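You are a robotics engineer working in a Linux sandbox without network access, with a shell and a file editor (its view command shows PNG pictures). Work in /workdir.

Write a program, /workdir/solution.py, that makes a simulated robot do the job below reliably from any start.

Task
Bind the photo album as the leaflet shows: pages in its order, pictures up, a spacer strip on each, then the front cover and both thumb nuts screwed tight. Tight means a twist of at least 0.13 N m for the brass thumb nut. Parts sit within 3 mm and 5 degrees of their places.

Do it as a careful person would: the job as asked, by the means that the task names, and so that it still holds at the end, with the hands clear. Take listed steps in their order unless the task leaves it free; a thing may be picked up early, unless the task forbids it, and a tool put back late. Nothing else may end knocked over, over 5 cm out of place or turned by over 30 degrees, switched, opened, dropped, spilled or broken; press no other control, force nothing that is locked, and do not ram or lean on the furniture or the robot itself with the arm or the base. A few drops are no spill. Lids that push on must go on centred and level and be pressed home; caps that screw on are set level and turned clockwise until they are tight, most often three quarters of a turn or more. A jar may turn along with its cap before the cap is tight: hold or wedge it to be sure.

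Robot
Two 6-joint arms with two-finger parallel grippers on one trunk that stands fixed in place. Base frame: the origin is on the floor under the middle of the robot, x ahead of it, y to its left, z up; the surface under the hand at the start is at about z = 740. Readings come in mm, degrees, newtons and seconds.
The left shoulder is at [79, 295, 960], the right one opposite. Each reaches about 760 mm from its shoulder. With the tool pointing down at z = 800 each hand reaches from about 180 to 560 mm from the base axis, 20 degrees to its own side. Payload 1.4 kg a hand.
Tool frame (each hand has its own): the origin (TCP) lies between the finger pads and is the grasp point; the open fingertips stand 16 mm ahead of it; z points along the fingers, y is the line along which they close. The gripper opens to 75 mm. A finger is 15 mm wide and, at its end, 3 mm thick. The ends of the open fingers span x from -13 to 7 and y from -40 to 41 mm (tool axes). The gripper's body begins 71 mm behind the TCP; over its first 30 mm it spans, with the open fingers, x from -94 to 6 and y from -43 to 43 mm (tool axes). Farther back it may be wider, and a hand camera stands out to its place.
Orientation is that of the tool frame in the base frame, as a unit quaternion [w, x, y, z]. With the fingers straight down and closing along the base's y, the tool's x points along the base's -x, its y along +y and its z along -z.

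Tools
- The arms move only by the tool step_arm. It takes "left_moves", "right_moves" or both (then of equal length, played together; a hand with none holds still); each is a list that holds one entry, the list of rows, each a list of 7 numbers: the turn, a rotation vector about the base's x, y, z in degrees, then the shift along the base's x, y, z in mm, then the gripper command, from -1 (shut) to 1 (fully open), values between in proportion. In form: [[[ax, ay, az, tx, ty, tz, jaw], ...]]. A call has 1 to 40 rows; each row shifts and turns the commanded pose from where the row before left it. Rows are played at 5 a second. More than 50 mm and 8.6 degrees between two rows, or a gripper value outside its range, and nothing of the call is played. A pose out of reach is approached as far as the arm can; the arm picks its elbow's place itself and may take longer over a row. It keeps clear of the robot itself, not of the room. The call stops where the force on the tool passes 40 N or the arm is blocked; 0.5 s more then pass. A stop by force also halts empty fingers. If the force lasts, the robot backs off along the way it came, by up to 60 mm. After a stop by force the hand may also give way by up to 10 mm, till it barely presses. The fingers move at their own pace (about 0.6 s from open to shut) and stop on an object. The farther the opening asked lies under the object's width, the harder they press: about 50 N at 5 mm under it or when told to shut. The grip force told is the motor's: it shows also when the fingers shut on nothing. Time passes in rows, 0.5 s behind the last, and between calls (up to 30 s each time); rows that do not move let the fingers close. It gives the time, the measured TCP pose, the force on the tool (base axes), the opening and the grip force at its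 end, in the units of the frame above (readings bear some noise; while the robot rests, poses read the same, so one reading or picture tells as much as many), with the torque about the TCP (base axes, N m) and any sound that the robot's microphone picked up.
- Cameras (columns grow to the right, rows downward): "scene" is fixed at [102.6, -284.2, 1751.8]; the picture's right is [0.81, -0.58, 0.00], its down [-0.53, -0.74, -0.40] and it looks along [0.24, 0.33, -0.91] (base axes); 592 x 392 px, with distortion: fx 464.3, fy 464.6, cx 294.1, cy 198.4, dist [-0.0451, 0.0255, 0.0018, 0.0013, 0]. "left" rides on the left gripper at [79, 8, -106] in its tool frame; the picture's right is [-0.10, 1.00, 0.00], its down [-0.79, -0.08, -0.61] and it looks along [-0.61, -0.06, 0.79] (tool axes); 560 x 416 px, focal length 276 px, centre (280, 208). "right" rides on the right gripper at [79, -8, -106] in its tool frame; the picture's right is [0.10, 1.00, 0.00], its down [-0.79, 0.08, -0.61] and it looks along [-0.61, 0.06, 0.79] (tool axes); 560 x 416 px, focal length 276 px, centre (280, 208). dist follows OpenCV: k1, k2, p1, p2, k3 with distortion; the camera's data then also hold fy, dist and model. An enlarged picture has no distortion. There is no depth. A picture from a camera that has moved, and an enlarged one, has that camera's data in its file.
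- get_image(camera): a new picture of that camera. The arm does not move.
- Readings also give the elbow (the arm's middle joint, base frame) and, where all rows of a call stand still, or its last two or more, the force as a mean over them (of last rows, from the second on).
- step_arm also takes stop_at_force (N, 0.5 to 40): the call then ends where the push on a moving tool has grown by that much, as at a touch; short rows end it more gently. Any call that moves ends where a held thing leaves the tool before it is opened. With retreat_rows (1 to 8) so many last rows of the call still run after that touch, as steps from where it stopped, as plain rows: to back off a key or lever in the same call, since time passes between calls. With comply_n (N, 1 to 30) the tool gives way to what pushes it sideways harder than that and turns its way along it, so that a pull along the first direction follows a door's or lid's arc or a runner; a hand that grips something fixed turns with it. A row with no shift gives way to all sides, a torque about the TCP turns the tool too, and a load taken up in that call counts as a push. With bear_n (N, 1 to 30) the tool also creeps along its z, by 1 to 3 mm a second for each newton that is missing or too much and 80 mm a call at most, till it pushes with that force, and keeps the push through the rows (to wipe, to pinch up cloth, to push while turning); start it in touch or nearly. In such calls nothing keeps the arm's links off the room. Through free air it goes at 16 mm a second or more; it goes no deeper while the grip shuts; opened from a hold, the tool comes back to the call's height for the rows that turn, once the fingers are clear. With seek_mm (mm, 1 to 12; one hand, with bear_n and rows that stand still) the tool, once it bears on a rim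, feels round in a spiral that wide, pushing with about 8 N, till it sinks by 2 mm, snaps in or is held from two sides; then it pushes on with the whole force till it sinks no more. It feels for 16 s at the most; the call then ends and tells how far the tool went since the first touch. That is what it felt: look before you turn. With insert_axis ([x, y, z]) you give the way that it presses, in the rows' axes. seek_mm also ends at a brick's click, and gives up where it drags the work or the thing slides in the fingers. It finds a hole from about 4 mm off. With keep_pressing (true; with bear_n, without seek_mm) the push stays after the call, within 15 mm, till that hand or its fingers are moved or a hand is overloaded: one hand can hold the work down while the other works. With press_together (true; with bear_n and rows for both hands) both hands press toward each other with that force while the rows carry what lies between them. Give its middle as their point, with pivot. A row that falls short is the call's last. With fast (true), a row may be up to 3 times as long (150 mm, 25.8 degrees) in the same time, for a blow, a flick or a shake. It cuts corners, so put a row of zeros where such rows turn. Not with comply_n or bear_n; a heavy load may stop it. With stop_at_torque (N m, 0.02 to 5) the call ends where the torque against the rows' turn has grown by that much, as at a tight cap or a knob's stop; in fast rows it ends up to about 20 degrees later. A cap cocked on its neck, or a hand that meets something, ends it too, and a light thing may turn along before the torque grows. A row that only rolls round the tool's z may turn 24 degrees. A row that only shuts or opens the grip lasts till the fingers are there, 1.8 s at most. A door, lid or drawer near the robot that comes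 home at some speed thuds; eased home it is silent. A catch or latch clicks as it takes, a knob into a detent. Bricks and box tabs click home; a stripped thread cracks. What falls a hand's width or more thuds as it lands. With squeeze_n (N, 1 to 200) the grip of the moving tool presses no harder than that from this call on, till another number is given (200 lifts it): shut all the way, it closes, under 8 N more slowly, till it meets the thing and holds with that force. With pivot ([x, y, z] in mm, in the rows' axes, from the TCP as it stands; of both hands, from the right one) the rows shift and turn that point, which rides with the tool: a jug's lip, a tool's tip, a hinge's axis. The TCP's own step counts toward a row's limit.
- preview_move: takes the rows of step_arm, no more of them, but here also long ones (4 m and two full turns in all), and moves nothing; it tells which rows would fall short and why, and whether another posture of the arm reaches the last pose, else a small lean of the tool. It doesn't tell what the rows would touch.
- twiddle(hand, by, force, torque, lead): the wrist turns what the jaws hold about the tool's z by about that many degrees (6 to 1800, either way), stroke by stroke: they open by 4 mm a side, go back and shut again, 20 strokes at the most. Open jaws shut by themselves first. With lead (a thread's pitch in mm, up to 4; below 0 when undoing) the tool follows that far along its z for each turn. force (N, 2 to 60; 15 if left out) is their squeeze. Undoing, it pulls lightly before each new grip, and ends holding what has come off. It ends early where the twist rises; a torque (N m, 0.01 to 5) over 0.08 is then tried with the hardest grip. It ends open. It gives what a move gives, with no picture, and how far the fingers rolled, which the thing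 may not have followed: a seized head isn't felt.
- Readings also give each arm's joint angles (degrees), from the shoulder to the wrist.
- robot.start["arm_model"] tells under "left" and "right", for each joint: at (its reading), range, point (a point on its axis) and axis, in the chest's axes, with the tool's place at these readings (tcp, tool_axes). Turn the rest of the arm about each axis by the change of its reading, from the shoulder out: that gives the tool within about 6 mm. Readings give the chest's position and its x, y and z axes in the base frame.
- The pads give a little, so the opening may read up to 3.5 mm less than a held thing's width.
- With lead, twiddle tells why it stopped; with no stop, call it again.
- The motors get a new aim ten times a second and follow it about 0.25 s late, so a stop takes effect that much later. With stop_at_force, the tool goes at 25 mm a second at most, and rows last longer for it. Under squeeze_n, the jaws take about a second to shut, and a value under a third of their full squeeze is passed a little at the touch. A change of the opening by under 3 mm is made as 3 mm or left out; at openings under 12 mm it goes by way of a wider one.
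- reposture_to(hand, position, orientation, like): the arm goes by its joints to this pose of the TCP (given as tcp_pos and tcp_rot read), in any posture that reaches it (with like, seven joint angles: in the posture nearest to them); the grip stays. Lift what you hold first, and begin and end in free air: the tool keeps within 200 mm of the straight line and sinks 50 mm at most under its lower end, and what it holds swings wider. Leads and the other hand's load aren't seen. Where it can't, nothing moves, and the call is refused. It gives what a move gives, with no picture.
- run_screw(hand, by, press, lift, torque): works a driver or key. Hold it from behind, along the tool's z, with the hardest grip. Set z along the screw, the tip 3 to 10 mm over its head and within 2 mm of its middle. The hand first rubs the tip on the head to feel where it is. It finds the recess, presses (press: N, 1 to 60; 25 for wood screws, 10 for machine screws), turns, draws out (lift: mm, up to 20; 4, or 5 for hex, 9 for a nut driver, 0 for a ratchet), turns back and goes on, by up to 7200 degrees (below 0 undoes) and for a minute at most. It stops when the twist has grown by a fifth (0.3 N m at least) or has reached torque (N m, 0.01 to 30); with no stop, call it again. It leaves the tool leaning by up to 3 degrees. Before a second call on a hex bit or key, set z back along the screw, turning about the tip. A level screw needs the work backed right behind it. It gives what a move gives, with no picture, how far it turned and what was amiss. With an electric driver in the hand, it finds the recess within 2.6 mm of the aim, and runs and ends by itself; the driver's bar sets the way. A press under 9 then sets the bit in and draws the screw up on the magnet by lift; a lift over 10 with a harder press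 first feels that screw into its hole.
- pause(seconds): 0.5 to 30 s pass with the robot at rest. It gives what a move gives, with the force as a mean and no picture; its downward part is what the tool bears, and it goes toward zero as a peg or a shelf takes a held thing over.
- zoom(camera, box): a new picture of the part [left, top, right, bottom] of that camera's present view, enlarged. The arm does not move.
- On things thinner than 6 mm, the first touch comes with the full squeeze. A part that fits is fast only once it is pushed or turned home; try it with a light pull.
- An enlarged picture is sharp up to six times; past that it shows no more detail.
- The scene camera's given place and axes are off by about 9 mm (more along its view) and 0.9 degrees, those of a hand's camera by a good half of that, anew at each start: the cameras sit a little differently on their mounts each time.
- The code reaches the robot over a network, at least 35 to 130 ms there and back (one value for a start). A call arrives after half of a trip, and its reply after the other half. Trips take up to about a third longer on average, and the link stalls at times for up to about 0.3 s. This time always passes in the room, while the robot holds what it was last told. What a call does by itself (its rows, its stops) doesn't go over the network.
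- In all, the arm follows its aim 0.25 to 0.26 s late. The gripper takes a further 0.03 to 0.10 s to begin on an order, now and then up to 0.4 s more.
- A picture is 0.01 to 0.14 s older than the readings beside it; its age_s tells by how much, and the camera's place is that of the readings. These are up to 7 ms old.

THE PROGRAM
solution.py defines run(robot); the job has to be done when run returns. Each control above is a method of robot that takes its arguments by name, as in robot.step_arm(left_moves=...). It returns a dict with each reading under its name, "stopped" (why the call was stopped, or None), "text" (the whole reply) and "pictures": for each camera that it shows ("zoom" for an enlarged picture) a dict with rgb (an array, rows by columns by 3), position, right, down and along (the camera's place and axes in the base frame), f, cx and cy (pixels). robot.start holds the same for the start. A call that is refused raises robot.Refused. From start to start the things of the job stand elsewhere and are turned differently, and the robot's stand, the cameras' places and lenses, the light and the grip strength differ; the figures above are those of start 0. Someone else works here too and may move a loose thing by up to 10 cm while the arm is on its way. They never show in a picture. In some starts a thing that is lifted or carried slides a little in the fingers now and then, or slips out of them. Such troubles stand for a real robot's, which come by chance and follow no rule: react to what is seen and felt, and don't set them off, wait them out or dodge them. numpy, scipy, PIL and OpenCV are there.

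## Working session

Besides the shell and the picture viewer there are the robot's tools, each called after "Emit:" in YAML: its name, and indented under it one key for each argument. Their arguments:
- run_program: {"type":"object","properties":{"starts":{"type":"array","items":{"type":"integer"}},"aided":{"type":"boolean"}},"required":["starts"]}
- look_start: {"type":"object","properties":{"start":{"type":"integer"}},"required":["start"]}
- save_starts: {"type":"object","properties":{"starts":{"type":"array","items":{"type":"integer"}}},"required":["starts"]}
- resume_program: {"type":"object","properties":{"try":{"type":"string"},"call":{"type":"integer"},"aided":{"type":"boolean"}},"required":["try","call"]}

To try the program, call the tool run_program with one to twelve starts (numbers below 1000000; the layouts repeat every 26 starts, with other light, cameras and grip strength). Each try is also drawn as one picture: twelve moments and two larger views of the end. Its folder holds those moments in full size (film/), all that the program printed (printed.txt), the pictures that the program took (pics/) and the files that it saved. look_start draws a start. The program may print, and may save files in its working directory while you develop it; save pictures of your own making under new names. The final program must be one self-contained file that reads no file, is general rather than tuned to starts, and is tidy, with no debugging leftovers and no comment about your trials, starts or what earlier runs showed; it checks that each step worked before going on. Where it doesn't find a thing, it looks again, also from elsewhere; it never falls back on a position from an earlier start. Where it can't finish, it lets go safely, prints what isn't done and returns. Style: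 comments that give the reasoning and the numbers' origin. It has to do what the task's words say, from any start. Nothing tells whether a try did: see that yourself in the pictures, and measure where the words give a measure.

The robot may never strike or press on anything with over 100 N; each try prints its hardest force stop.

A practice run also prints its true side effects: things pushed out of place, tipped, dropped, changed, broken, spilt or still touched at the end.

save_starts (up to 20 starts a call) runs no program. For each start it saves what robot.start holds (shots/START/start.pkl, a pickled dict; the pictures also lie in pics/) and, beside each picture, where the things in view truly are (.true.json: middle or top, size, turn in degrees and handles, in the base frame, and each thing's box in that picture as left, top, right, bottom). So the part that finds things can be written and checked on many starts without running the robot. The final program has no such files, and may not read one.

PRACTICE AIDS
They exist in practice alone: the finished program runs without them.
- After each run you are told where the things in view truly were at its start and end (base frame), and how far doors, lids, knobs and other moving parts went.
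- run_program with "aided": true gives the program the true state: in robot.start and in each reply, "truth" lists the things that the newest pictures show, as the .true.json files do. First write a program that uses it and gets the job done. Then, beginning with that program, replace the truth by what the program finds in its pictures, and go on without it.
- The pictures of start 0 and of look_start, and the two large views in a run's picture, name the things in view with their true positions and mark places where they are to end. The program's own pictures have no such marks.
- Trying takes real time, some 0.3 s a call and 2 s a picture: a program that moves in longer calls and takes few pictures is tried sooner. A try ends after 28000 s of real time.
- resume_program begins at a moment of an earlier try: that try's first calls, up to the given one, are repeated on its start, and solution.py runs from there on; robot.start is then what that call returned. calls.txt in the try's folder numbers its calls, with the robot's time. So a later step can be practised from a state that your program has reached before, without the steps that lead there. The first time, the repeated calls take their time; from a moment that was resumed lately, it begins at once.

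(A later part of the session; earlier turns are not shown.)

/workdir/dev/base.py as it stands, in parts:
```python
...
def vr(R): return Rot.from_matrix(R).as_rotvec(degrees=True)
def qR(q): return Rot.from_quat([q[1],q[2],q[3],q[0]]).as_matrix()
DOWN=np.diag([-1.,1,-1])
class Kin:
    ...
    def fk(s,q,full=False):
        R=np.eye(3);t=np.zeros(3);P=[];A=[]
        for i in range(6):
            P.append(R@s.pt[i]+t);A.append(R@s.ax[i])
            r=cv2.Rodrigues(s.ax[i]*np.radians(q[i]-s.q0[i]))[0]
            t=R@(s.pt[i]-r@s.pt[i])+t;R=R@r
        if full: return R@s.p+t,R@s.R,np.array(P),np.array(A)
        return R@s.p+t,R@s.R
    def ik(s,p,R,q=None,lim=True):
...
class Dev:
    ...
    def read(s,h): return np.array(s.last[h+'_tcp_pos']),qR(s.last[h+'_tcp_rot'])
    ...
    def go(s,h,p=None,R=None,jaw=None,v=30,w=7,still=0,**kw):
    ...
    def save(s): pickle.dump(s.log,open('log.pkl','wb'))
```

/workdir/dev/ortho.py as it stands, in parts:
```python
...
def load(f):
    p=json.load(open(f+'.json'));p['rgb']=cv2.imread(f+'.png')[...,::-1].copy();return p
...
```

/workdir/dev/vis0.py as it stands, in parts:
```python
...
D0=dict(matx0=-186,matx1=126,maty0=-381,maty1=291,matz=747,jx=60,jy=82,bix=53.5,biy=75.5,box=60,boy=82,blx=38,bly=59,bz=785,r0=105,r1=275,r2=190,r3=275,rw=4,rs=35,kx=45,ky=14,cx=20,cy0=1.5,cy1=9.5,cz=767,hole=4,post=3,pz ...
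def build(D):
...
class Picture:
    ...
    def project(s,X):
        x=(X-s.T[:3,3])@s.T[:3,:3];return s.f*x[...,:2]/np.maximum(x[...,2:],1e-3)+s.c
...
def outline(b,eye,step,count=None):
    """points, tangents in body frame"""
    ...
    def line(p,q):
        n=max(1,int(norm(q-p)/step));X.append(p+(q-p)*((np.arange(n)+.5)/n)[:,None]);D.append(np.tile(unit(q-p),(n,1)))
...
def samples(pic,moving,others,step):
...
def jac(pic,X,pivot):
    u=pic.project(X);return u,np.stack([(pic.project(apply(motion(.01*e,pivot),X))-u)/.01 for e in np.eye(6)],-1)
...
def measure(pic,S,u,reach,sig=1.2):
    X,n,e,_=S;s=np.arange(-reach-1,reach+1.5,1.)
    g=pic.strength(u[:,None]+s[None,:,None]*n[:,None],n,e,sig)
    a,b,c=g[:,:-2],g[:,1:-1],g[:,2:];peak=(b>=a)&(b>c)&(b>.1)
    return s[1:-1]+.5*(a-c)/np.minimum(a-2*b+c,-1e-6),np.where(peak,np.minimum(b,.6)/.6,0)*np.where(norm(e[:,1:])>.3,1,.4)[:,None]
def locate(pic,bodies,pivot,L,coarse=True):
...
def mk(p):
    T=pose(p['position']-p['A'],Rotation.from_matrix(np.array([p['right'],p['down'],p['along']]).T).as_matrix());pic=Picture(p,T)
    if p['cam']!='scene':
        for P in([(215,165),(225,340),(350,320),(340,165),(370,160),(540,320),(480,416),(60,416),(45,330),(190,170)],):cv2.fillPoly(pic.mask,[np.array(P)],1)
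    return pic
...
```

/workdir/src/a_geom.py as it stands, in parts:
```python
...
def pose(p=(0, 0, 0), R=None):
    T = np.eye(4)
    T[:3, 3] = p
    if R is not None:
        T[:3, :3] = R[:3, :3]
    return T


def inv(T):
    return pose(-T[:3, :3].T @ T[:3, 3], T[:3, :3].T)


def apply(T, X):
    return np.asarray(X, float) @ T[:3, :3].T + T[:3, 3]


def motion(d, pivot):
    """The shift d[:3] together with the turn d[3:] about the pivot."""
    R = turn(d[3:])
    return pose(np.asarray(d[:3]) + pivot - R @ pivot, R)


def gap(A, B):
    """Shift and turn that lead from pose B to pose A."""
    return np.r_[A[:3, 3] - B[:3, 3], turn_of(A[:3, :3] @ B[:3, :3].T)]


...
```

View /workdir/v/f0.png

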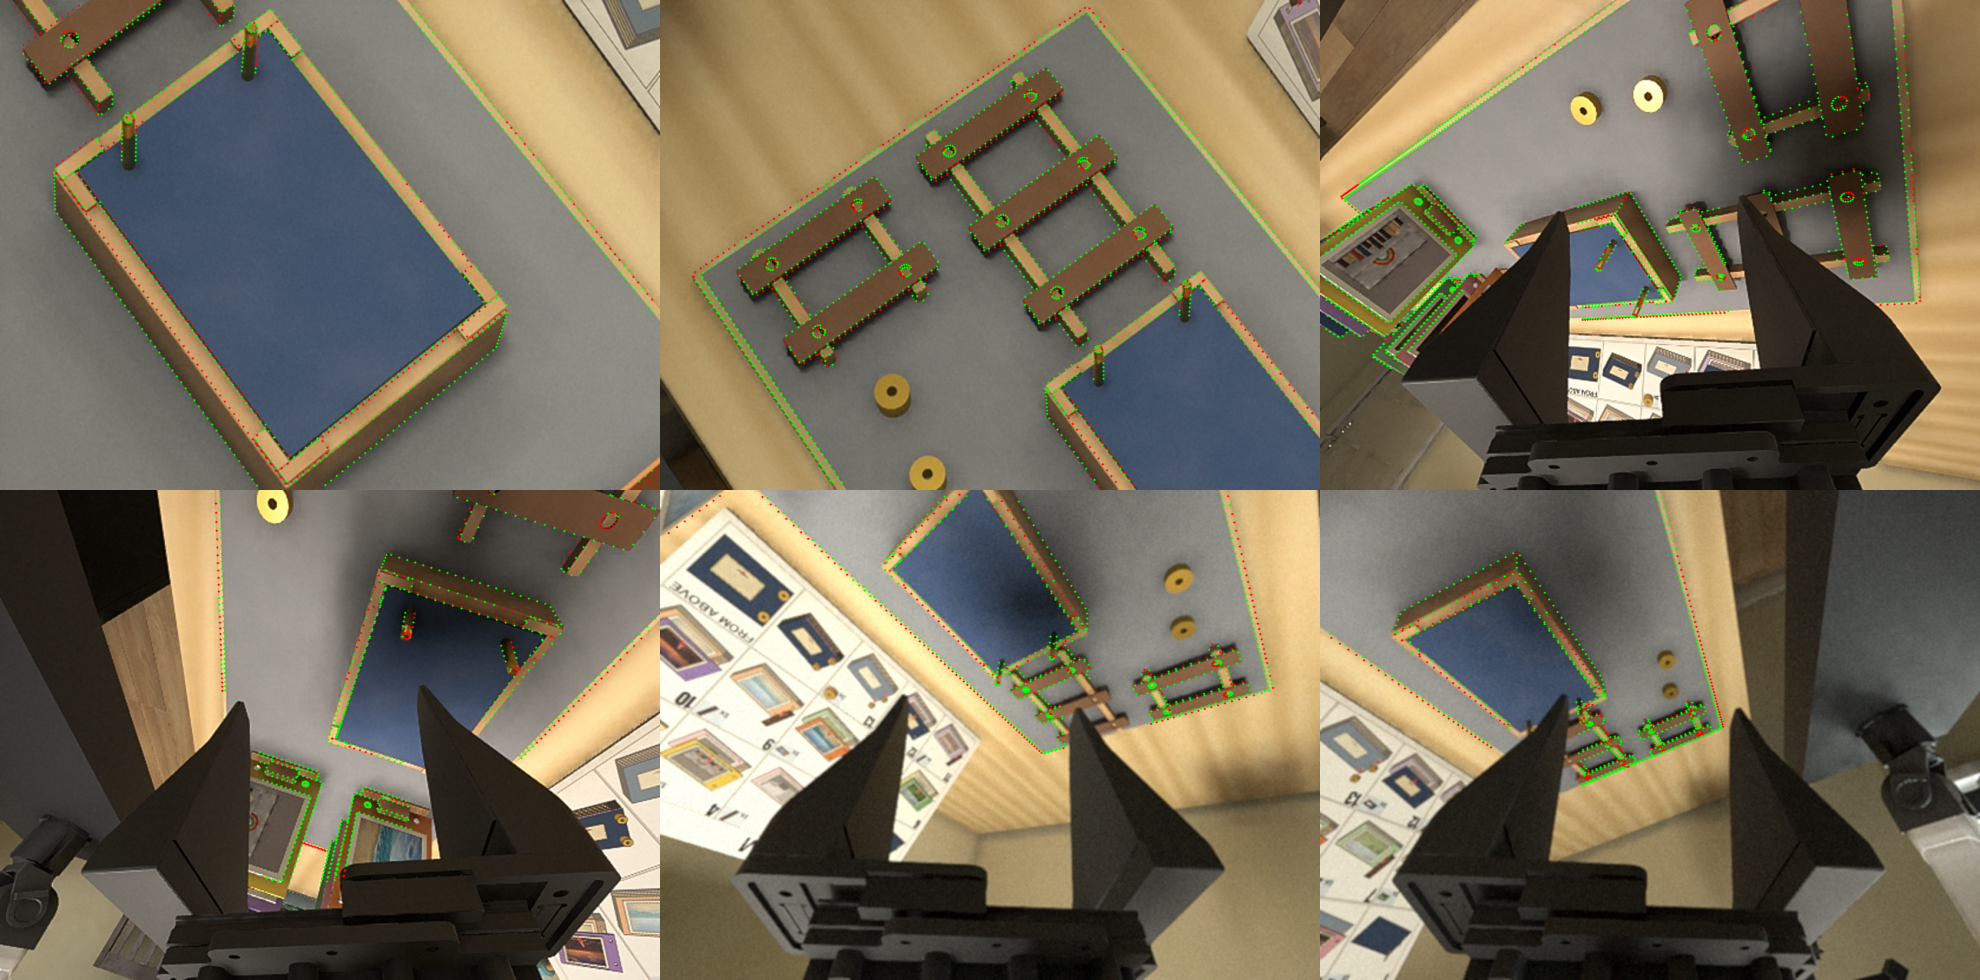

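```bash
cd /workdir/dev; cat > ba.py <<'E'
from vis0 import *
pics=[]
for s in(0,4,7):
    Lg=pickle.load(open(f'../runs/005_start{s}/log.pkl','rb'));F=pickle.load(open(f'../runs/005_start{s}/fit.pkl','rb'))
    for i,(p,f) in enumerate(zip(Lg,F)):
        if f and (p['cam']=='scene' or i%4==0):pic=mk(p);pic.T=f[0];pics.append(pic)
for i,p in enumerate(pickle.load(open('../runs/004_start0/log.pkl','rb'))):
    if i in(0,1,3,4,5,6,8,10,11):
        p['A']=np.array([435,45,0]);pic=mk(p)
        if p['box'] is not None:pic.mask[:]=cv2.dilate((p['rgb'].max(2)<55).astype('u1'),np.ones((9,9)));pic.T=T.copy()
        r=locate(pic,build(D0),pic.T[:3,3].copy(),np.diag([8,8,8,3,3,3.])*(1 if p['box'] is None else .1));pics.append(pic);print(i,r['q'])
        if p['box'] is None:T=pic.T
def allX(D,eye,step):return np.vstack([apply(b.T,outline(b,eye,step)[0]) for b in build(D)])
D=dict(D0);keys=list(D)
for it in range(5):
    H=np.eye(len(keys))*1.;g=np.zeros(len(keys));qs=[]
    for pic in pics:
        pv=pic.T[:3,3].copy();qs.append(locate(pic,build(D),pv,np.diag([8,8,8,3,3,3.]),False)['q'])
        step=max(2,7*(pic.T[2,3]-770)/pic.f)*1.0137;S=samples(pic,build(D),[],step);u,J=jac(pic,S[0],pv);A=np.einsum('na,nai->ni',S[1],J)
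        at,st=measure(pic,S,u,6);sc=(3,2,1.5,1,1)[it];w=st/(1+(at/sc)**2)**2;k=w.argmax(1);ar=np.arange(len(u));w=w[ar,k];r=at[ar,k];pic._g={}
        try:B=np.stack([((pic.project(allX({**D,k:D[k]+1e-5},pic.T[:3,3],step)[S[3]])-u)*S[1]).sum(1)/1e-5 for k in keys],1)
        except Exception as e:print(e);continue
        if abs(B).max()>1e3:continue
        M=np.linalg.solve((A.T*w)@A,A.T*w);B=B-A@(M@B);r=r-A@(M@r);H+=(B.T*w)@B;g+=(B.T*w)@r
    x=np.linalg.solve(H,g)*1.4
    for k,v in zip(keys,x):D[k]+=v
    print(np.mean(qs))
print({k:round(float(v),2) for k,v in D.items()})
E
time OMP_NUM_THREADS=1 python3 ba.py
```

```text
0 0.9534313725490197
1 0.6298701298701299
3 0.6463414634146342
4 0.9114349775784754
5 0.8739903069466882
6 0.8967254408060453
8 0.889681668496158
10 0.7939233817701453
11 0.7279305354558611
0.8658397236779177
0.9217623520949606
0.9206772103980533
0.919222323873315
0.9182398398523899
{'matx0': -185.07, 'matx1': 124.44, 'maty0': -379.76, 'maty1': 289.88, 'matz': 747.77, 'jx': 60.77, 'jy': 82.72, 'bix': 53.38, 'biy': 75.44, 'box': 60.15, 'boy': 82.26, 'blx': 37.33, 'bly': 59.35, 'bz': 784.79, 'r0': 105.29, 'r1': 274.79, 'r2': 190.3, 'r3': 274.78, 'rw': 3.85, 'rs': 35.0, 'kx': 44.77, 'ky': 13.81, 'cx': 19.8, 'cy0': 1.39, 'cy1': 9.0, 'cz': 768.66, 'hole': 3.68, 'post': 2.83, 'pz': 813.0, 'py': 63.84, 'px': 32.91, 'top': 822.75, 'topr': 2.0, 'phx': 44.89, 'phy0': -62.75, 'phy1': 46.13, 'phz': 3.86, 'pt': 0.74, 'lean': 2.64}
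real	2m29.719s
user	2m29.456s
sys	0m0.352s
```

```bash
cd /workdir/dev; sed -i 's/^D0=.*/D0=dict(matx0=-185,matx1=125,maty0=-380,maty1=290,matz=747,jx=61,jy=83,bix=53.5,biy=75.5,box=60.4,boy=82.4,blx=37.4,bly=59.4,bz=785,r0=105,r1=275,r2=190,r3=275,rw=4,rs=35,kx=45,ky=14,cx=20,cy0=1.4,cy1=9.4,cz=769,hole=3.75,post=3,pz=813,py=64,px=33,top=822.5,topr=2.1,phx=45,phy0=-63,phy1=46,phz=4.5,pt=2,lean=2.6)/' vis0.py; OMP_NUM_THREADS=1 python3 vis0.py >/dev/null; cat > kin.py <<'E'
from base import Kin,qR
from vis0 import *
for s in(0,4,7):
    Lg=pickle.load(open(f'../runs/005_start{s}/log.pkl','rb'));F=pickle.load(open(f'../runs/005_start{s}/fit.pkl','rb'));st=pickle.load(open(f'../shots/{s}/start.pkl','rb'))
    for h in('left','right'):
        K=Kin(st,h);ix=[i for i,p in enumerate(Lg) if p['cam']==h]
        Q=np.array([np.array(Lg[i]['state'][h+'_joint angles'])[[0,1,3,4,5,6]] for i in ix]);QC=np.array([Lg[i]['qc'] for i in ix]);T=[pose(Lg[i]['A'])@F[i][0] for i in ix]
        E=inv(pose(*K.fk(Q[0])))@pose(Lg[0]['A'])@mk(Lg[ix[0]]).T
        e=np.array([gap(t,pose(*K.fk(q))@E) for t,q in zip(T,Q)]);print(s,h,'err mean',e.mean(0),'sd',e.std(0))
        print('  fk-read',np.std([gap(pose(*K.fk(q)),pose(Lg[i]['state'][h+'_tcp_pos'],qR(Lg[i]['state'][h+'_tcp_rot']))) for q,i in zip(Q,ix)],0))
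        dQ=np.diff(np.vstack([K.q0,Q]),axis=0);big=abs(dQ)>3
        print('  q-qc +',np.array([(Q-QC)[big[:,j]&(dQ[:,j]>0),j].mean() for j in range(6)]),np.array([(Q-QC)[big[:,j]&(dQ[:,j]>0),j].std() for j in range(6)]),' -',np.array([(Q-QC)[big[:,j]&(dQ[:,j]<0),j].mean() for j in range(6)]),np.array([(Q-QC)[big[:,j]&(dQ[:,j]<0),j].std() for j in range(6)]))
        def grav(q):
            p,R,P,A=K.fk(q,True);C=[(P[1]+P[2])/2,(P[2]+P[3])/2,(P[3]+P[4])/2,(P[4]+P[5])/2,p+R@[-40,0,-90]];m=[1.47,.98,.47,.4,.7]
            return np.array([0]+[sum(mm*9.81e-3*np.cross(c-P[j],[0,0,-1])@A[j] for c,mm in zip(C[j-1:],m[j-1:])) for j in range(1,6)])
        G=np.array([grav(q) for q in Q]);Sg=np.sign(dQ)
        def res(x,mode):
            o=[]
            for q,t,g,sg in zip(Q,T,G,Sg):
                dq=x[:6]+(mode>0)*x[12:18]*g+(mode>1)*x[18:24]*np.tanh(g/.05)+(mode>2)*x[24:30]*sg+(mode>3)*x[30:36]*(q-Q.mean(0))/100
                o.append(gap(t,pose(*K.fk(q+dq))@E@motion(x[6:12],np.zeros(3)))*[1,1,1,4,4,4])
            return np.r_[np.ravel(o),x*.3,x[9:12]*2]
        for mode in range(5):
            r=least_squares(res,np.zeros(36),args=(mode,),loss='soft_l1');e=r.fun[:6*len(Q)].reshape(-1,6)/[1,1,1,4,4,4]
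            print('  ',mode,1.48*np.median(abs(e),0),e.std(0))
            if mode==3:print(r.x.reshape(-1,6)[:5])
E
OMP_NUM_THREADS=1 python3 kin.py
```

```text
0 left err mean [ 8.22  2.28  1.38  2.46  1.83 -2.11] sd [1.91 2.56 1.78 0.56 0.46 0.25]
  fk-read [0.21 0.24 0.23 0.06 0.06 0.06]
  q-qc + [-0.34 -0.68  0.02 -0.59 -0.46 -0.4 ] [0.19 0.27 0.36 0.25 0.11 0.19]  - [-0.04  0.4   0.93  0.17  0.2   0.32] [0.12 0.35 0.34 0.23 0.19 0.2 ]
   0 [1.29 2.53 1.19 0.2  0.16 0.23] [1.32 2.06 1.41 0.17 0.18 0.18]
   1 [1.33 2.68 0.82 0.26 0.13 0.23] [1.25 2.16 0.86 0.2  0.18 0.18]
   2 [1.36 2.67 0.89 0.25 0.14 0.24] [1.24 2.15 0.84 0.2  0.18 0.18]
   3 [0.95 1.91 0.7  0.24 0.18 0.15] [1.29 1.68 0.82 0.19 0.17 0.15]
[[ 0.04  1.28 -2.34  2.68  1.67 -2.15]
 [-0.65  4.18  3.84  0.12 -0.18 -0.04]
 [ 0.   -0.09  0.55 -0.43 -0.14 -0.05]
 [ 0.    1.28 -2.34  0.06 -0.04 -0.98]
 [-0.22 -0.03  0.09 -0.02 -0.03 -0.04]]
   4 [0.78 1.03 1.16 0.21 0.12 0.23] [0.76 0.88 0.92 0.18 0.17 0.24]
0 right err mean [-7.41  1.51 -1.21 -0.14 -2.91  0.91] sd [2.37 1.78 1.14 0.37 0.2  0.21]
  fk-read [0.25 0.18 0.26 0.05 0.06 0.06]
  q-qc + [-0.08 -0.96 -0.11 -0.11 -0.3  -0.39] [0.16 0.16 0.25 0.26 0.13 0.17]  - [0.23 0.24 0.87 0.17 0.36 0.41] [0.13 0.11 0.18 0.32 0.13 0.14]
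   0 [1.03 2.36 1.35 0.44 0.22 0.2 ] [0.93 1.63 1.48 0.34 0.21 0.18]
   1 [0.79 2.19 0.75 0.34 0.23 0.2 ] [0.85 1.69 0.72 0.28 0.24 0.19]
   2 [0.76 2.16 0.74 0.37 0.25 0.2 ] [0.83 1.67 0.71 0.29 0.23 0.19]
   3 [0.74 2.46 0.78 0.37 0.25 0.14] [0.84 1.7  0.69 0.3  0.23 0.14]
[[ 1.4  -1.65  0.68 -2.61  1.63  0.16]
 [-0.62 -1.13 -4.42 -0.34 -0.    0.05]
 [-0.    0.2   0.1   0.31  0.49  0.02]
 [ 0.   -1.65  0.68  0.05 -0.05  0.24]
 [-0.08  0.   -0.02 -0.05  0.03 -0.04]]
   4 [0.71 1.29 0.64 0.26 0.22 0.13] [0.97 1.22 0.6  0.25 0.23 0.2 ]
4 left err mean [-9.47 -4.86  4.67 -1.09 -0.42  1.12] sd [3.51 4.64 2.08 0.3  0.26 0.22]
  fk-read [0.21 0.21 0.25 0.05 0.06 0.06]
  q-qc + [-0.29 -0.69 -0.34 -0.29 -0.43 -0.41] [0.16 0.47 0.47 0.45 0.12 0.16]  - [-0.03  0.33  0.99  0.31  0.25  0.24] [0.16 0.66 0.56 0.32 0.27 0.31]
   0 [0.75 0.65 1.28 0.17 0.16 0.19] [0.69 0.87 1.27 0.23 0.16 0.15]
   1 [0.62 0.66 0.65 0.16 0.13 0.16] [0.68 0.88 0.71 0.16 0.13 0.14]
   2 [0.67 0.65 0.67 0.15 0.1  0.16] [0.65 0.86 0.7  0.15 0.13 0.14]
   3 [0.61 0.57 0.66 0.16 0.09 0.13] [0.66 0.83 0.7  0.15 0.13 0.11]
[[-0.2  -0.93  0.77 -0.99 -0.68  1.22]
 [-6.33 -3.62 -6.91 -0.   -0.24 -0.03]
 [ 0.    0.1  -0.16  0.79  2.13  0.02]
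 [-0.   -0.93  0.77  0.25 -0.06  0.36]
 [-0.06 -0.01 -0.01 -0.    0.   -0.03]]
   4 [0.39 0.43 0.62 0.15 0.11 0.13] [0.4  0.61 0.68 0.15 0.13 0.12]
4 right err mean [-6.79 -0.45 -2.34 -0.32 -3.1   2.32] sd [2.41 0.99 1.36 0.44 0.56 0.23]
  fk-read [0.22 0.22 0.27 0.06 0.06 0.06]
  q-qc + [-0.15 -0.77 -0.48 -0.08 -0.32 -0.34] [0.15 0.26 0.62 0.38 0.12 0.19]  - [0.17 0.58 0.34 0.5  0.25 0.23] [0.18 0.37 0.57 0.41 0.18 0.23]
   0 [0.8  1.31 3.12 0.23 0.21 0.22] [0.89 1.22 2.22 0.22 0.23 0.2 ]
   1 [1.12 1.6  1.05 0.2  0.17 0.24] [1.08 1.34 1.18 0.19 0.26 0.21]
   2 [1.06 1.47 0.92 0.19 0.17 0.23] [0.99 1.28 1.1  0.2  0.24 0.23]
   3 [0.96 1.   0.91 0.19 0.16 0.18] [0.9  1.28 1.1  0.22 0.24 0.18]
[[ 1.06 -1.68  1.93 -2.46  0.65 -1.33]
 [ 0.96 -3.09 -1.34 -0.14 -0.21 -0.27]
 [ 0.    0.16 -0.37  1.05  0.53  0.13]
 [-0.   -1.68  1.93 -0.03  0.15  2.28]
 [-0.11 -0.02 -0.01  0.   -0.02 -0.07]]
   4 [0.67 1.04 0.76 0.19 0.2  0.11] [0.85 1.   1.   0.17 0.27 0.14]
7 left err mean [ 4.99 -0.84  3.18  4.55  1.58 -2.96] sd [3.05 2.29 4.3  0.39 0.53 0.5 ]
  fk-read [0.22 0.21 0.26 0.05 0.07 0.06]
  q-qc + [-0.09 -0.82 -0.48 -0.57 -0.22 -0.21] [0.16 0.33 0.33 1.21 0.07 0.19]  - [0.22 0.74 0.74 0.64 0.25 0.45] [0.1  0.13 0.51 0.28 0.29 0.15]
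   0 [3.02 2.61 1.75 0.25 0.12 0.18] [2.4  2.64 1.95 0.18 0.14 0.14]
   1 [3.24 3.01 0.87 0.18 0.24 0.19] [2.44 2.68 1.23 0.15 0.19 0.15]
   2 [3.02 3.25 0.98 0.2  0.24 0.19] [2.39 2.67 1.19 0.16 0.19 0.17]
   3 [2.39 2.5  1.06 0.2  0.2  0.14] [2.04 2.45 1.09 0.15 0.2  0.17]
[[ 0.98  2.27 -3.44  4.34  3.46 -2.44]
 [-0.53  2.99 -2.39 -0.18 -0.19 -0.05]
 [-0.   -0.12  0.51 -0.16  0.2  -0.07]
 [ 0.    2.27 -3.44  0.13  0.   -1.36]
 [-0.23 -0.07  0.02 -0.   -0.06 -0.01]]
   4 [0.86 0.79 1.04 0.19 0.22 0.33] [0.89 0.98 1.68 0.16 0.22 0.33]
7 right err mean [ 0.3   1.62 -0.06 -1.04  0.84 -1.5 ] sd [1.2  0.86 1.37 0.43 0.47 0.25]
  fk-read [0.21 0.22 0.32 0.05 0.09 0.05]
  q-qc + [-0.19 -0.46 -0.58 -0.25 -0.24 -0.22] [0.11 0.22 0.52 0.3  0.1  0.26]  - [0.2  0.78 0.08 0.33 0.51 0.25] [0.09 0.12 0.57 0.63 0.11 0.14]
   0 [0.53 0.93 0.95 0.2  0.19 0.19] [0.86 0.74 0.96 0.2  0.18 0.17]
   1 [0.67 0.83 0.9  0.18 0.14 0.23] [0.95 0.74 0.87 0.15 0.11 0.18]
   2 [0.64 0.85 0.97 0.12 0.14 0.24] [0.93 0.73 0.88 0.15 0.11 0.18]
   3 [0.64 0.39 0.91 0.15 0.11 0.09] [0.98 0.46 0.83 0.15 0.1  0.09]
[[ 0.04 -0.25 -0.07 -1.23  0.75  1.58]
 [-1.46  0.52  2.22  0.26 -0.2  -0.03]
 [-0.    0.03  0.07  0.73  1.   -0.05]
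 [ 0.   -0.25 -0.07  1.12 -0.04 -0.02]
 [-0.13 -0.05 -0.01  0.02  0.03 -0.07]]
   4 [0.51 0.36 0.81 0.15 0.1  0.12] [0.87 0.37 0.77 0.15 0.09 0.09]
```

```bash
cd /workdir/dev; sed -i 's/o.append(gap(t,pose(\*K.fk(q+dq))/o.append(gap(t,pose(x[36:39])@pose(*K.fk(q+dq))/; s/np.zeros(36)/np.zeros(42)/; s/x\*.3,x\[9/x[:6]*.1,x[6:12]*.1,x[12:36]*.5,x[36:]*.03,x[9/; s/if mode==3:print(r.x.reshape(-1,6)\[:5\])/if mode==1:print(r.x.reshape(-1,6)[[0,1,2,6]].ravel())/; s/for mode in range(5)/for mode in (0,1,3)/' kin.py; OMP_NUM_THREADS=1 python3 kin.py | grep -v "fk-read\|q-qc"
cd /workdir; cat > solution.py <<'E'
import sys; sys.path.insert(0,'/workdir/dev')
from base import *
def run(robot):
    d=Dev(robot);h='left';K=Kin(robot.start,h);rng=np.random.default_rng(0)
    d.go(h,[470,110,850],DOWN,still=2)
    qc=K.ik(*d.cmd[h],d.q(h))[0]
    def play(Q):
        rows=[]
        for q in Q:
            p,R=K.fk(q);p0,R0=d.cmd[h];rows.append([*map(float,vr(R@R0.T)),*map(float,p-p0),1]);d.cmd[h]=(p,R)
        d.last=robot.step_arm(left_moves=[rows]);return K.ik(*d.read(h),d.q(h))[0]
    out={}
    for name,amp in (('dither12',[(-1)**i*2*(1-i/12) for i in range(13)]),('dither24',[(-1)**i*1.5*(1-i/24) for i in range(25)]),('slow',[np.sin(i*np.pi/2)*1.5*(1-i/24) for i in range(25)]),('back2',[-1,-2,-2,-1,0]),('back3slow',[-1.5,-3,-3,-2.5,-2,-1.5,-1,-.5,0])):
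        E=[];X=[]
        for k in range(10):
            t=qc+rng.uniform(-.5,.5,6);q=play([t+a*np.array([.6,1,-1,1,1,1]) for a in amp]);E.append(q-t);X.append(d.read(h)[0]-d.cmd[h][0])
        print(name,np.mean(E,0),np.std(E,0),np.std(X,0))
    bias=np.zeros(6);q=play([qc])
    R=[]
    for n in(1,3):
      for k in range(30):
        a=rng.uniform(-1,1,6)*np.array([.6,1.4,1.4,1.1,1,1]);q1=play([q+a]*n+[q]);R.append(np.r_[n,a,q1-q]);q=q1
    np.save('pulse.npy',R)
    R=[]
    for k in range(40):
        t=q+(k if k<20 else 40-k)*.1;R.append(np.r_[t-q,play([t])-q])
    np.save('ramp.npy',R)
E
```

```text
0 left err mean [ 8.22  2.28  1.38  2.46  1.83 -2.11] sd [1.91 2.56 1.78 0.56 0.46 0.25]
   0 [0.64 0.9  0.77 0.16 0.16 0.26] [0.58 0.7  0.66 0.16 0.17 0.18]
   1 [0.65 0.81 0.78 0.15 0.14 0.26] [0.51 0.64 0.56 0.16 0.11 0.18]
[ 0.51 -0.59 -0.24  2.63  1.47 -1.74 -0.26  1.91  2.86  0.02  0.03  0.03 -0.    0.05  0.07  0.64  0.14  0.16 11.73 -1.95 -2.44  0.    0.    0.  ]
   3 [0.44 0.41 0.74 0.14 0.1  0.09] [0.46 0.43 0.54 0.15 0.1  0.12]
0 right err mean [-7.41  1.51 -1.21 -0.14 -2.91  0.91] sd [2.37 1.78 1.14 0.37 0.2  0.21]
   0 [0.75 0.68 0.83 0.31 0.13 0.25] [0.73 0.62 0.73 0.24 0.16 0.18]
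   1 [0.75 0.66 0.67 0.22 0.13 0.2 ] [0.69 0.61 0.67 0.19 0.12 0.19]
[ 0.31 -0.95 -2.03 -1.87  1.76 -0.89 -0.11 -1.08 -5.17 -0.11  0.23  0.17 -0.    0.1   0.31  0.33 -0.45 -0.5  -9.13  2.71 -1.27  0.    0.    0.  ]
   3 [0.68 0.31 0.68 0.19 0.11 0.1 ] [0.74 0.49 0.62 0.19 0.11 0.11]
4 left err mean [-9.47 -4.86  4.67 -1.09 -0.42  1.12] sd [3.51 4.64 2.08 0.3  0.26 0.22]
   0 [0.46 0.94 0.83 0.21 0.16 0.21] [0.38 0.88 0.76 0.22 0.16 0.15]
   1 [0.43 0.59 0.6  0.15 0.12 0.16] [0.39 0.8  0.63 0.16 0.11 0.14]
[-0.15 -0.97  0.36 -0.89 -0.66  1.17 -7.06 -1.96 -7.9   0.07 -0.2  -0.11  0.    0.06 -0.03  0.78  1.64 -0.03 -2.54  1.62 -0.5   0.    0.    0.  ]
   3 [0.26 0.48 0.53 0.18 0.11 0.12] [0.33 0.6  0.59 0.16 0.1  0.1 ]
4 right err mean [-6.79 -0.45 -2.34 -0.32 -3.1   2.32] sd [2.41 0.99 1.36 0.44 0.56 0.23]
   0 [0.63 0.96 0.51 0.14 0.11 0.24] [0.77 0.87 0.84 0.13 0.15 0.19]
   1 [0.82 0.89 0.52 0.13 0.13 0.23] [0.87 0.88 0.7  0.09 0.11 0.2 ]
[ -0.11  -0.47  -1.42  -2.74   0.53  -2.77   1.68  -1.87  -2.05   0.43  -0.22  -0.19   0.     0.06   0.28   0.36   0.67   0.5  -12.06   2.43   3.54   0.     0.     0.  ]
   3 [0.71 0.4  0.54 0.12 0.1  0.12] [0.68 0.58 0.7  0.11 0.09 0.13]
7 left err mean [ 4.99 -0.84  3.18  4.55  1.58 -2.96] sd [3.05 2.29 4.3  0.39 0.53 0.5 ]
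   0 [0.56 1.1  0.71 0.17 0.15 0.19] [0.69 1.06 0.68 0.16 0.16 0.15]
   1 [0.7  0.99 0.6  0.11 0.1  0.2 ] [0.63 0.99 0.62 0.12 0.12 0.15]
[ 0.92 -0.44  0.13  3.73  3.36 -2.53 -2.73 -0.51 -1.67 -0.32 -0.09 -0.04  0.    0.03 -0.07  0.78  0.52  0.46 14.65 -5.36 -4.35  0.    0.    0.  ]
   3 [0.43 0.43 0.62 0.1  0.05 0.07] [0.46 0.61 0.52 0.12 0.11 0.08]
7 right err mean [ 0.3   1.62 -0.06 -1.04  0.84 -1.5 ] sd [1.2  0.86 1.37 0.43 0.47 0.25]
   0 [0.59 0.92 0.87 0.2  0.16 0.18] [0.81 0.73 0.91 0.2  0.18 0.17]
   1 [0.69 0.91 0.81 0.18 0.13 0.23] [0.92 0.73 0.82 0.16 0.11 0.19]
[ 0.22 -0.58 -0.74  0.25  0.78  1.82 -1.8   0.37  3.14  0.23 -0.15 -0.1  -0.    0.03  0.13  0.72  0.78  0.29  0.38 -1.29 -1.35  0.    0.    0.  ]
   3 [0.66 0.41 0.69 0.13 0.1  0.07] [0.88 0.43 0.73 0.15 0.1  0.08]
```

Emit:
run_program:
  starts: [4]
  aided: true

```text
start 4: the program ran to its end; ended at 295 s after 152 calls; force stops 0; side effects: none; picture: runs/006_start4/film.png
truly, at the start (base frame, mm): pink album page middle [530.0, -216.0, 826.0], turned 90.0 degrees; brown spacer strip middle [505.0, 300.0, 760.0], turned -90.0 degrees; yellow album page middle [380.0, -146.0, 826.0], turned 90.0 degrees; brown spacer strip middle [505.0, 240.0, 760.0], turned -90.0 degrees; green album page middle [530.0, -286.0, 826.0], turned 90.0 degrees; brown spacer strip middle [505.0, 180.0, 760.0], turned -90.0 degrees; orange album page middle [530.0, -146.0, 826.0], turned 90.0 degrees; brown spacer strip middle [370.0, 305.0, 760.0], turned -90.0 degrees; purple album page middle [380.0, -216.0, 826.0], turned 90.0 degrees; brown spacer strip middle [370.0, 250.0, 760.0], turned -90.0 degrees; album front cover middle [380.0, -290.0, 826.0], turned -48.0 degrees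; brass thumb nut middle [355.0, 185.0, 752.0], turned 90.0 degrees; brass thumb nut middle [373.0, 125.0, 752.0], turned 110.0 degrees; album back cover middle [485.0, 45.0, 802.0], turned -90.0 degrees; bookbinding project board middle [455.0, 0.0, 762.0], turned -90.0 degrees; keepsake box middle [465.0, -735.0, 755.0], turned -90.0 degrees
truly, at the end (base frame, mm): pink album page middle [530.0, -216.0, 826.0], turned 90.0 degrees; brown spacer strip middle [505.0, 300.0, 760.0], turned -90.0 degrees; yellow album page middle [380.0, -146.0, 826.0], turned 90.0 degrees; brown spacer strip middle [505.0, 240.0, 760.0], turned -90.0 degrees; green album page middle [530.0, -286.0, 826.0], turned 90.0 degrees; brown spacer strip middle [505.0, 180.0, 760.0], turned -90.0 degrees; orange album page middle [530.0, -146.0, 826.0], turned 90.0 degrees; brown spacer strip middle [370.0, 305.0, 760.0], turned -90.0 degrees; purple album page middle [380.0, -216.0, 826.0], turned 90.0 degrees; brown spacer strip middle [370.0, 250.0, 760.0], turned -90.0 degrees; album front cover middle [380.0, -290.0, 826.0], turned -29.0 degrees; brass thumb nut middle [355.0, 185.0, 752.0], turned 90.0 degrees; brass thumb nut middle [373.0, 125.0, 752.0], turned 110.0 degrees; album back cover middle [484.0, 45.0, 802.0], turned -90.0 degrees; bookbinding project board middle [455.0, 0.0, 762.0], turned -90.0 degrees; photo album leaflet middle [799.0, 33.0, 873.0], turned -89.0 degrees
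dither12 [ 0.02 -0.26  0.68 -0.39 -0.05 -0.03] [0.06 0.22 0.42 0.31 0.07 0.07] [0.77 0.35 1.28]
dither24 [ 0.09 -0.17  0.6  -0.26 -0.04 -0.07] [0.06 0.22 0.38 0.23 0.06 0.14] [0.93 0.58 1.79]
slow [ 0.02 -0.04  0.38 -0.14 -0.1  -0.03] [0.05 0.18 0.5  0.4  0.1  0.13] [0.79 0.5  2.42]
back2 [-0.19 -0.9   0.84 -0.41 -0.33 -0.28] [0.06 0.31 0.52 0.34 0.09 0.16] [0.65 0.54 1.3 ]
back3slow [-0.2  -1.14  1.5  -0.86 -0.42 -0.31] [0.09 0.25 0.46 0.36 0.12 0.15] [0.8  0.84 0.79]
```

```bash
cd /workdir/dev; cat > plot.py <<'E'
import numpy as np,cv2
COL=[(200,0,0),(0,140,0),(0,0,220),(200,120,0),(150,0,150),(0,150,150)]
def plot(series,title='',w=330,h=300,line=False):
    im=np.full((h,w,3),255,np.uint8);X=np.concatenate([s[0] for s in series]);Y=np.concatenate([s[1] for s in series])
    x0,x1,y0,y1=X.min(),X.max()+1e-9,Y.min(),Y.max()+1e-9
    f=lambda x,y:(int(35+(x-x0)/(x1-x0)*(w-45)),int(h-20-(y-y0)/(y1-y0)*(h-40)))
    for ax,(a,b) in enumerate(((x0,x1),(y0,y1))):
        st=10**np.floor(np.log10((b-a)/2));st*=1 if (b-a)/st<8 else 2 if (b-a)/st<14 else 5
        for t in np.arange(np.ceil(a/st)*st,b,st):
            p,q=(f(t,y0),f(t,y1)) if ax==0 else (f(x0,t),f(x1,t));cv2.line(im,p,q,(150,)*3 if abs(t)<1e-9 else (225,)*3)
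            cv2.putText(im,'%g'%round(t,4),(p[0]-8,h-5) if ax==0 else (0,p[1]+3),0,.35,(0,0,0))
    for k,(x,y) in enumerate(series):
        P=[f(a,b) for a,b in zip(x,y)]
        for p in P:cv2.circle(im,p,2,COL[k%6],-1)
        if line:cv2.polylines(im,[np.array(P)],False,COL[k%6])
    cv2.putText(im,title,(40,12),0,.45,(0,0,0));return im
def save(rows,f='/workdir/v/a.png'):cv2.imwrite(f,np.vstack([np.hstack(r) for r in rows])[...,::-1])
E
python3 -c "
from plot import *
P=np.load('../runs/006_start4/pulse.npy');R=np.load('../runs/006_start4/ramp.npy')
save([[plot([(P[:30,1+j],P[:30,7+j]),(P[30:,1+j],P[30:,7+j])],'pulse %d'%j) for j in range(6)],[plot([(R[:,j],R[:,6+j])],'ramp',line=True) for j in range(6)]])"
```

```text
(no output)
```

View /workdir/v/a.png

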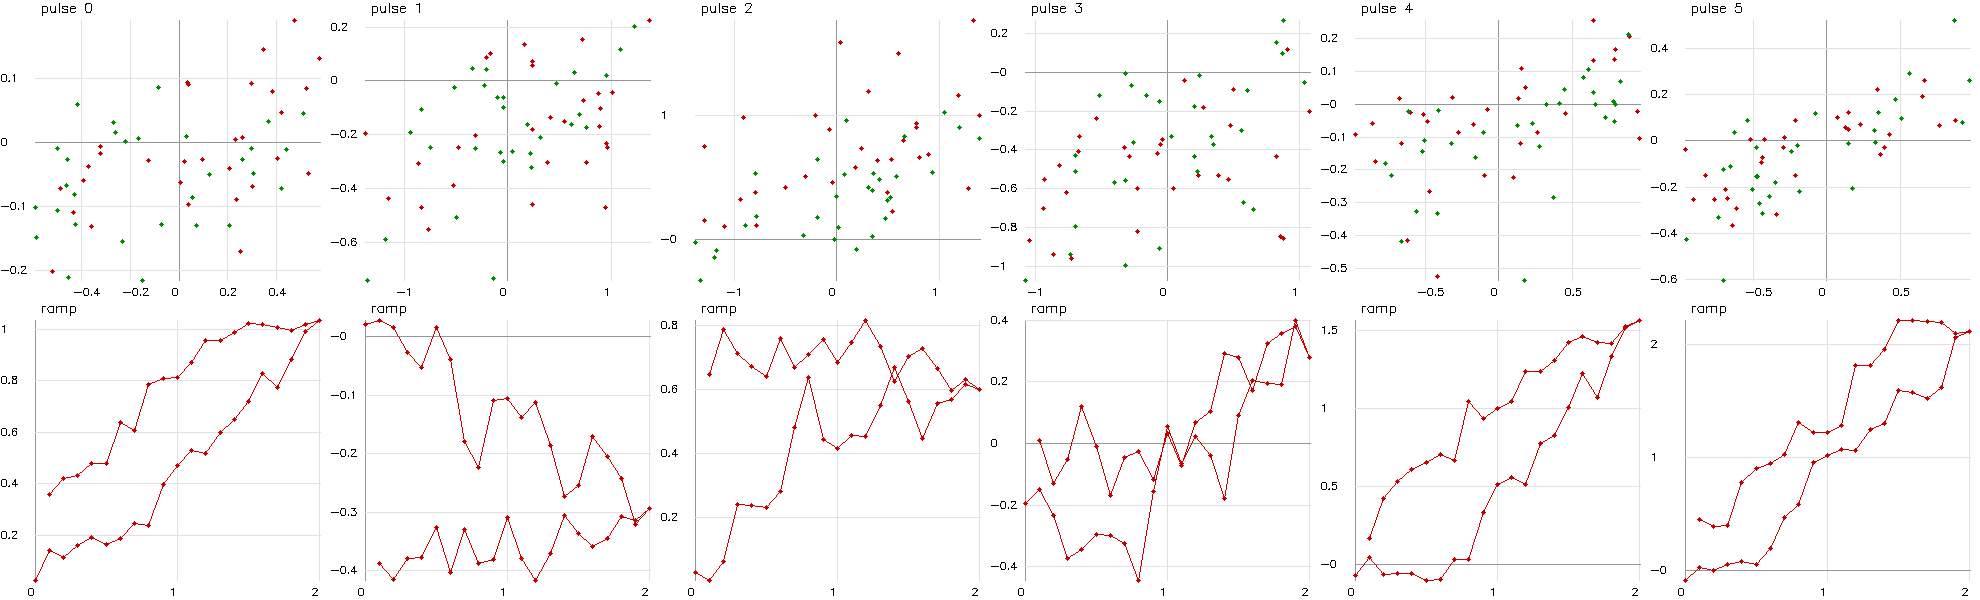

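```bash
cd /workdir; cat > solution.py <<'E'
import sys; sys.path.insert(0,'/workdir/dev')
from base import *
def run(robot):
    d=Dev(robot);h='left';K=Kin(robot.start,h);rng=np.random.default_rng(0)
    d.go(h,[470,130,885],DOWN,still=2)
    qc=K.ik(*d.cmd[h],d.q(h))[0];LOG={}
    def play(Q,tag):
        rows=[]
        for q in Q:
            p,R=K.fk(q);p0,R0=d.cmd[h];rows.append([*map(float,vr(R@R0.T)),*map(float,p-p0),1]);d.cmd[h]=(p,R)
        d.last=robot.step_arm(left_moves=[rows]);q=K.ik(*d.read(h),d.q(h))[0]
        LOG.setdefault(tag,[]).append(np.r_[Q[-1]-qc,q-qc,d.q(h)-qc,d.read(h)[0],d.cmd[h][0],d.last['left_force'],d.last['left_torque'],Q[0]-qc]);return q
    for k in range(8):play([qc],'zero')
    for k in range(50):play([qc+(k if k<20 else 40-k)*.1*np.array([.5,1,-1,1,1,1])],'ramp')
    for k in range(8):play([qc+a*np.array([.6,1,-1,1,1,1]) for a in [np.sin(i*np.pi/2)*2*(1-i/16) for i in range(17)]],'dither')
    for k in range(8):play([qc+a*np.array([.6,1,-1,1,1,1]) for a in [-1,-2,-2,-1,0]],'back')
    for k in range(8):play([qc+a*np.array([.6,1,1,1,1,1]) for a in [(-1)**i*2*(1-i/12) for i in range(13)]],'dither2')
    pickle.dump(LOG,open('log.pkl','wb'))
E
```

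```text
(no output)
```

Emit:
run_program:
  starts: [4,7]
  aided: true

```text
start 4: the program crashed; ended at 95 s after 76 calls; force stops 0; side effects: none; picture: runs/007_start4/film.png
truly, at the start (base frame, mm): pink album page middle [530.0, -216.0, 826.0], turned 90.0 degrees; brown spacer strip middle [505.0, 300.0, 760.0], turned -90.0 degrees; yellow album page middle [380.0, -146.0, 826.0], turned 90.0 degrees; brown spacer strip middle [505.0, 240.0, 760.0], turned -90.0 degrees; green album page middle [530.0, -286.0, 826.0], turned 90.0 degrees; brown spacer strip middle [505.0, 180.0, 760.0], turned -90.0 degrees; orange album page middle [530.0, -146.0, 826.0], turned 90.0 degrees; brown spacer strip middle [370.0, 305.0, 760.0], turned -90.0 degrees; purple album page middle [380.0, -216.0, 826.0], turned 90.0 degrees; brown spacer strip middle [370.0, 250.0, 760.0], turned -90.0 degrees; album front cover middle [380.0, -290.0, 826.0], turned -48.0 degrees; brass thumb nut middle [355.0, 185.0, 752.0], turned 90.0 degrees; brass thumb nut middle [373.0, 125.0, 752.0], turned 110.0 degrees; album back cover middle [485.0, 45.0, 802.0], turned -90.0 degrees; bookbinding project board middle [455.0, 0.0, 762.0], turned -90.0 degrees; keepsake box middle [465.0, -735.0, 755.0], turned -90.0 degrees
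truly, at the end (base frame, mm): pink album page middle [530.0, -216.0, 826.0], turned 90.0 degrees; brown spacer strip middle [505.0, 300.0, 760.0], turned -90.0 degrees; yellow album page middle [380.0, -146.0, 826.0], turned 90.0 degrees; brown spacer strip middle [505.0, 240.0, 760.0], turned -90.0 degrees; green album page middle [530.0, -286.0, 826.0], turned 90.0 degrees; brown spacer strip middle [505.0, 180.0, 760.0], turned -90.0 degrees; orange album page middle [530.0, -146.0, 826.0], turned 90.0 degrees; brown spacer strip middle [370.0, 305.0, 760.0], turned -90.0 degrees; purple album page middle [380.0, -216.0, 826.0], turned 90.0 degrees; brown spacer strip middle [370.0, 250.0, 760.0], turned -90.0 degrees; album front cover middle [380.0, -290.0, 826.0], turned -48.0 degrees; brass thumb nut middle [355.0, 185.0, 752.0], turned 90.0 degrees; brass thumb nut middle [373.0, 125.0, 752.0], turned 110.0 degrees; album back cover middle [485.0, 45.0, 802.0], turned -90.0 degrees; bookbinding project board middle [455.0, 0.0, 762.0], turned -90.0 degrees; photo album leaflet middle [799.0, 33.0, 873.0], turned -89.0 degrees
Traceback (most recent call last):
  File "solution.py", line 17, in run
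    for k in range(8):play([qc+a*np.array([.6,1,1,1,1,1]) for a in [(-1)**i*2*(1-i/12) for i in range(13)]],'dither2')
                      ~~~~^^^^^^^^^^^^^^^^^^^^^^^^^^^^^^^^^^^^^^^^^^^^^^^^^^^^^^^^^^^^^^^^^^^^^^^^^^^^^^^^^^^^^^^^^^^^
  File "solution.py", line 11, in play
    d.last=robot.step_arm(left_moves=[rows]);q=K.ik(*d.read(h),d.q(h))[0]
           ~~~~~~~~~~~~~~^^^^^^^^^^^^^^^^^^^
Refused: row 2 steps farther than a row can; nothing moved

start 7: the program crashed; ended at 95 s after 76 calls; force stops 0; side effects: none; picture: runs/007_start7/film.png
truly, at the start (base frame, mm): pink album page middle [580.0, -265.0, 826.0], turned 90.0 degrees; brown spacer strip middle [555.0, 250.0, 760.0], turned -90.0 degrees; yellow album page middle [430.0, -196.0, 826.0], turned 90.0 degrees; brown spacer strip middle [555.0, 190.0, 760.0], turned -90.0 degrees; green album page middle [580.0, -335.0, 826.0], turned 90.0 degrees; brown spacer strip middle [555.0, 130.0, 760.0], turned -90.0 degrees; orange album page middle [580.0, -195.0, 826.0], turned 90.0 degrees; brown spacer strip middle [420.0, 255.0, 760.0], turned -90.0 degrees; purple album page middle [430.0, -266.0, 826.0], turned 90.0 degrees; brown spacer strip middle [420.0, 200.0, 760.0], turned -90.0 degrees; album front cover middle [430.0, -340.0, 826.0], turned -50.0 degrees; brass thumb nut middle [406.0, 115.0, 752.0], turned -75.0 degrees; brass thumb nut middle [405.0, 75.0, 752.0], turned 90.0 degrees
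truly, at the end (base frame, mm): pink album page middle [580.0, -265.0, 826.0], turned 90.0 degrees; brown spacer strip middle [555.0, 250.0, 760.0], turned -90.0 degrees; yellow album page middle [430.0, -196.0, 826.0], turned 90.0 degrees; brown spacer strip middle [555.0, 190.0, 760.0], turned -90.0 degrees; green album page middle [580.0, -335.0, 826.0], turned 90.0 degrees; brown spacer strip middle [555.0, 130.0, 760.0], turned -90.0 degrees; orange album page middle [580.0, -195.0, 826.0], turned 90.0 degrees; brown spacer strip middle [420.0, 255.0, 760.0], turned -90.0 degrees; purple album page middle [430.0, -266.0, 826.0], turned 90.0 degrees; brown spacer strip middle [420.0, 200.0, 760.0], turned -90.0 degrees; album front cover middle [430.0, -340.0, 826.0], turned -50.0 degrees; brass thumb nut middle [406.0, 115.0, 752.0], turned -75.0 degrees; brass thumb nut middle [405.0, 75.0, 752.0], turned 90.0 degrees; album back cover middle [535.0, -5.0, 802.0], turned -90.0 degrees; bookbinding project board middle [505.0, -50.0, 762.0], turned -90.0 degrees; photo album leaflet middle [804.0, -77.0, 873.0], turned -96.0 degrees
Traceback (most recent call last):
  File "solution.py", line 17, in run
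    for k in range(8):play([qc+a*np.array([.6,1,1,1,1,1]) for a in [(-1)**i*2*(1-i/12) for i in range(13)]],'dither2')
                      ~~~~^^^^^^^^^^^^^^^^^^^^^^^^^^^^^^^^^^^^^^^^^^^^^^^^^^^^^^^^^^^^^^^^^^^^^^^^^^^^^^^^^^^^^^^^^^^^
  File "solution.py", line 11, in play
    d.last=robot.step_arm(left_moves=[rows]);q=K.ik(*d.read(h),d.q(h))[0]
           ~~~~~~~~~~~~~~^^^^^^^^^^^^^^^^^^^
Refused: row 2 steps farther than a row can; nothing moved
```

```bash
cd /workdir/dev; python3 -c "
from plot import *
import pickle
np.set_printoptions(precision=2,suppress=True,linewidth=170)
rows=[]
for s in(4,7):
  L=pickle.load(open(f'../runs/007_start{s}/log.pkl','rb'));R=np.array(L['ramp'])
  rows.append([plot([(R[:,j],R[:,6+j]),(R[:,j],R[:,12+j])],'ramp',line=True) for j in range(6)])
  for t in('zero','dither','back','dither2'):
    X=np.array(L[t]);print(t,X[1:,6:12].mean(0),X[1:,6:12].std(0),X[1:,18:21].std(0))
    if s==4 and t in('zero','back'):print(X[:,np.r_[6:12,18:21,24:27]])
save(rows)"
```

```text
Traceback (most recent call last):
  File "<string>", line 7, in <module>
    L=pickle.load(open(f'../runs/007_start{s}/log.pkl','rb'));R=np.array(L['ramp'])
                  ~~~~^^^^^^^^^^^^^^^^^^^^^^^^^^^^^^^^^^^^^^
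FileNotFoundError: [Errno 2] No such file or directory: '../runs/007_start4/log.pkl'
```

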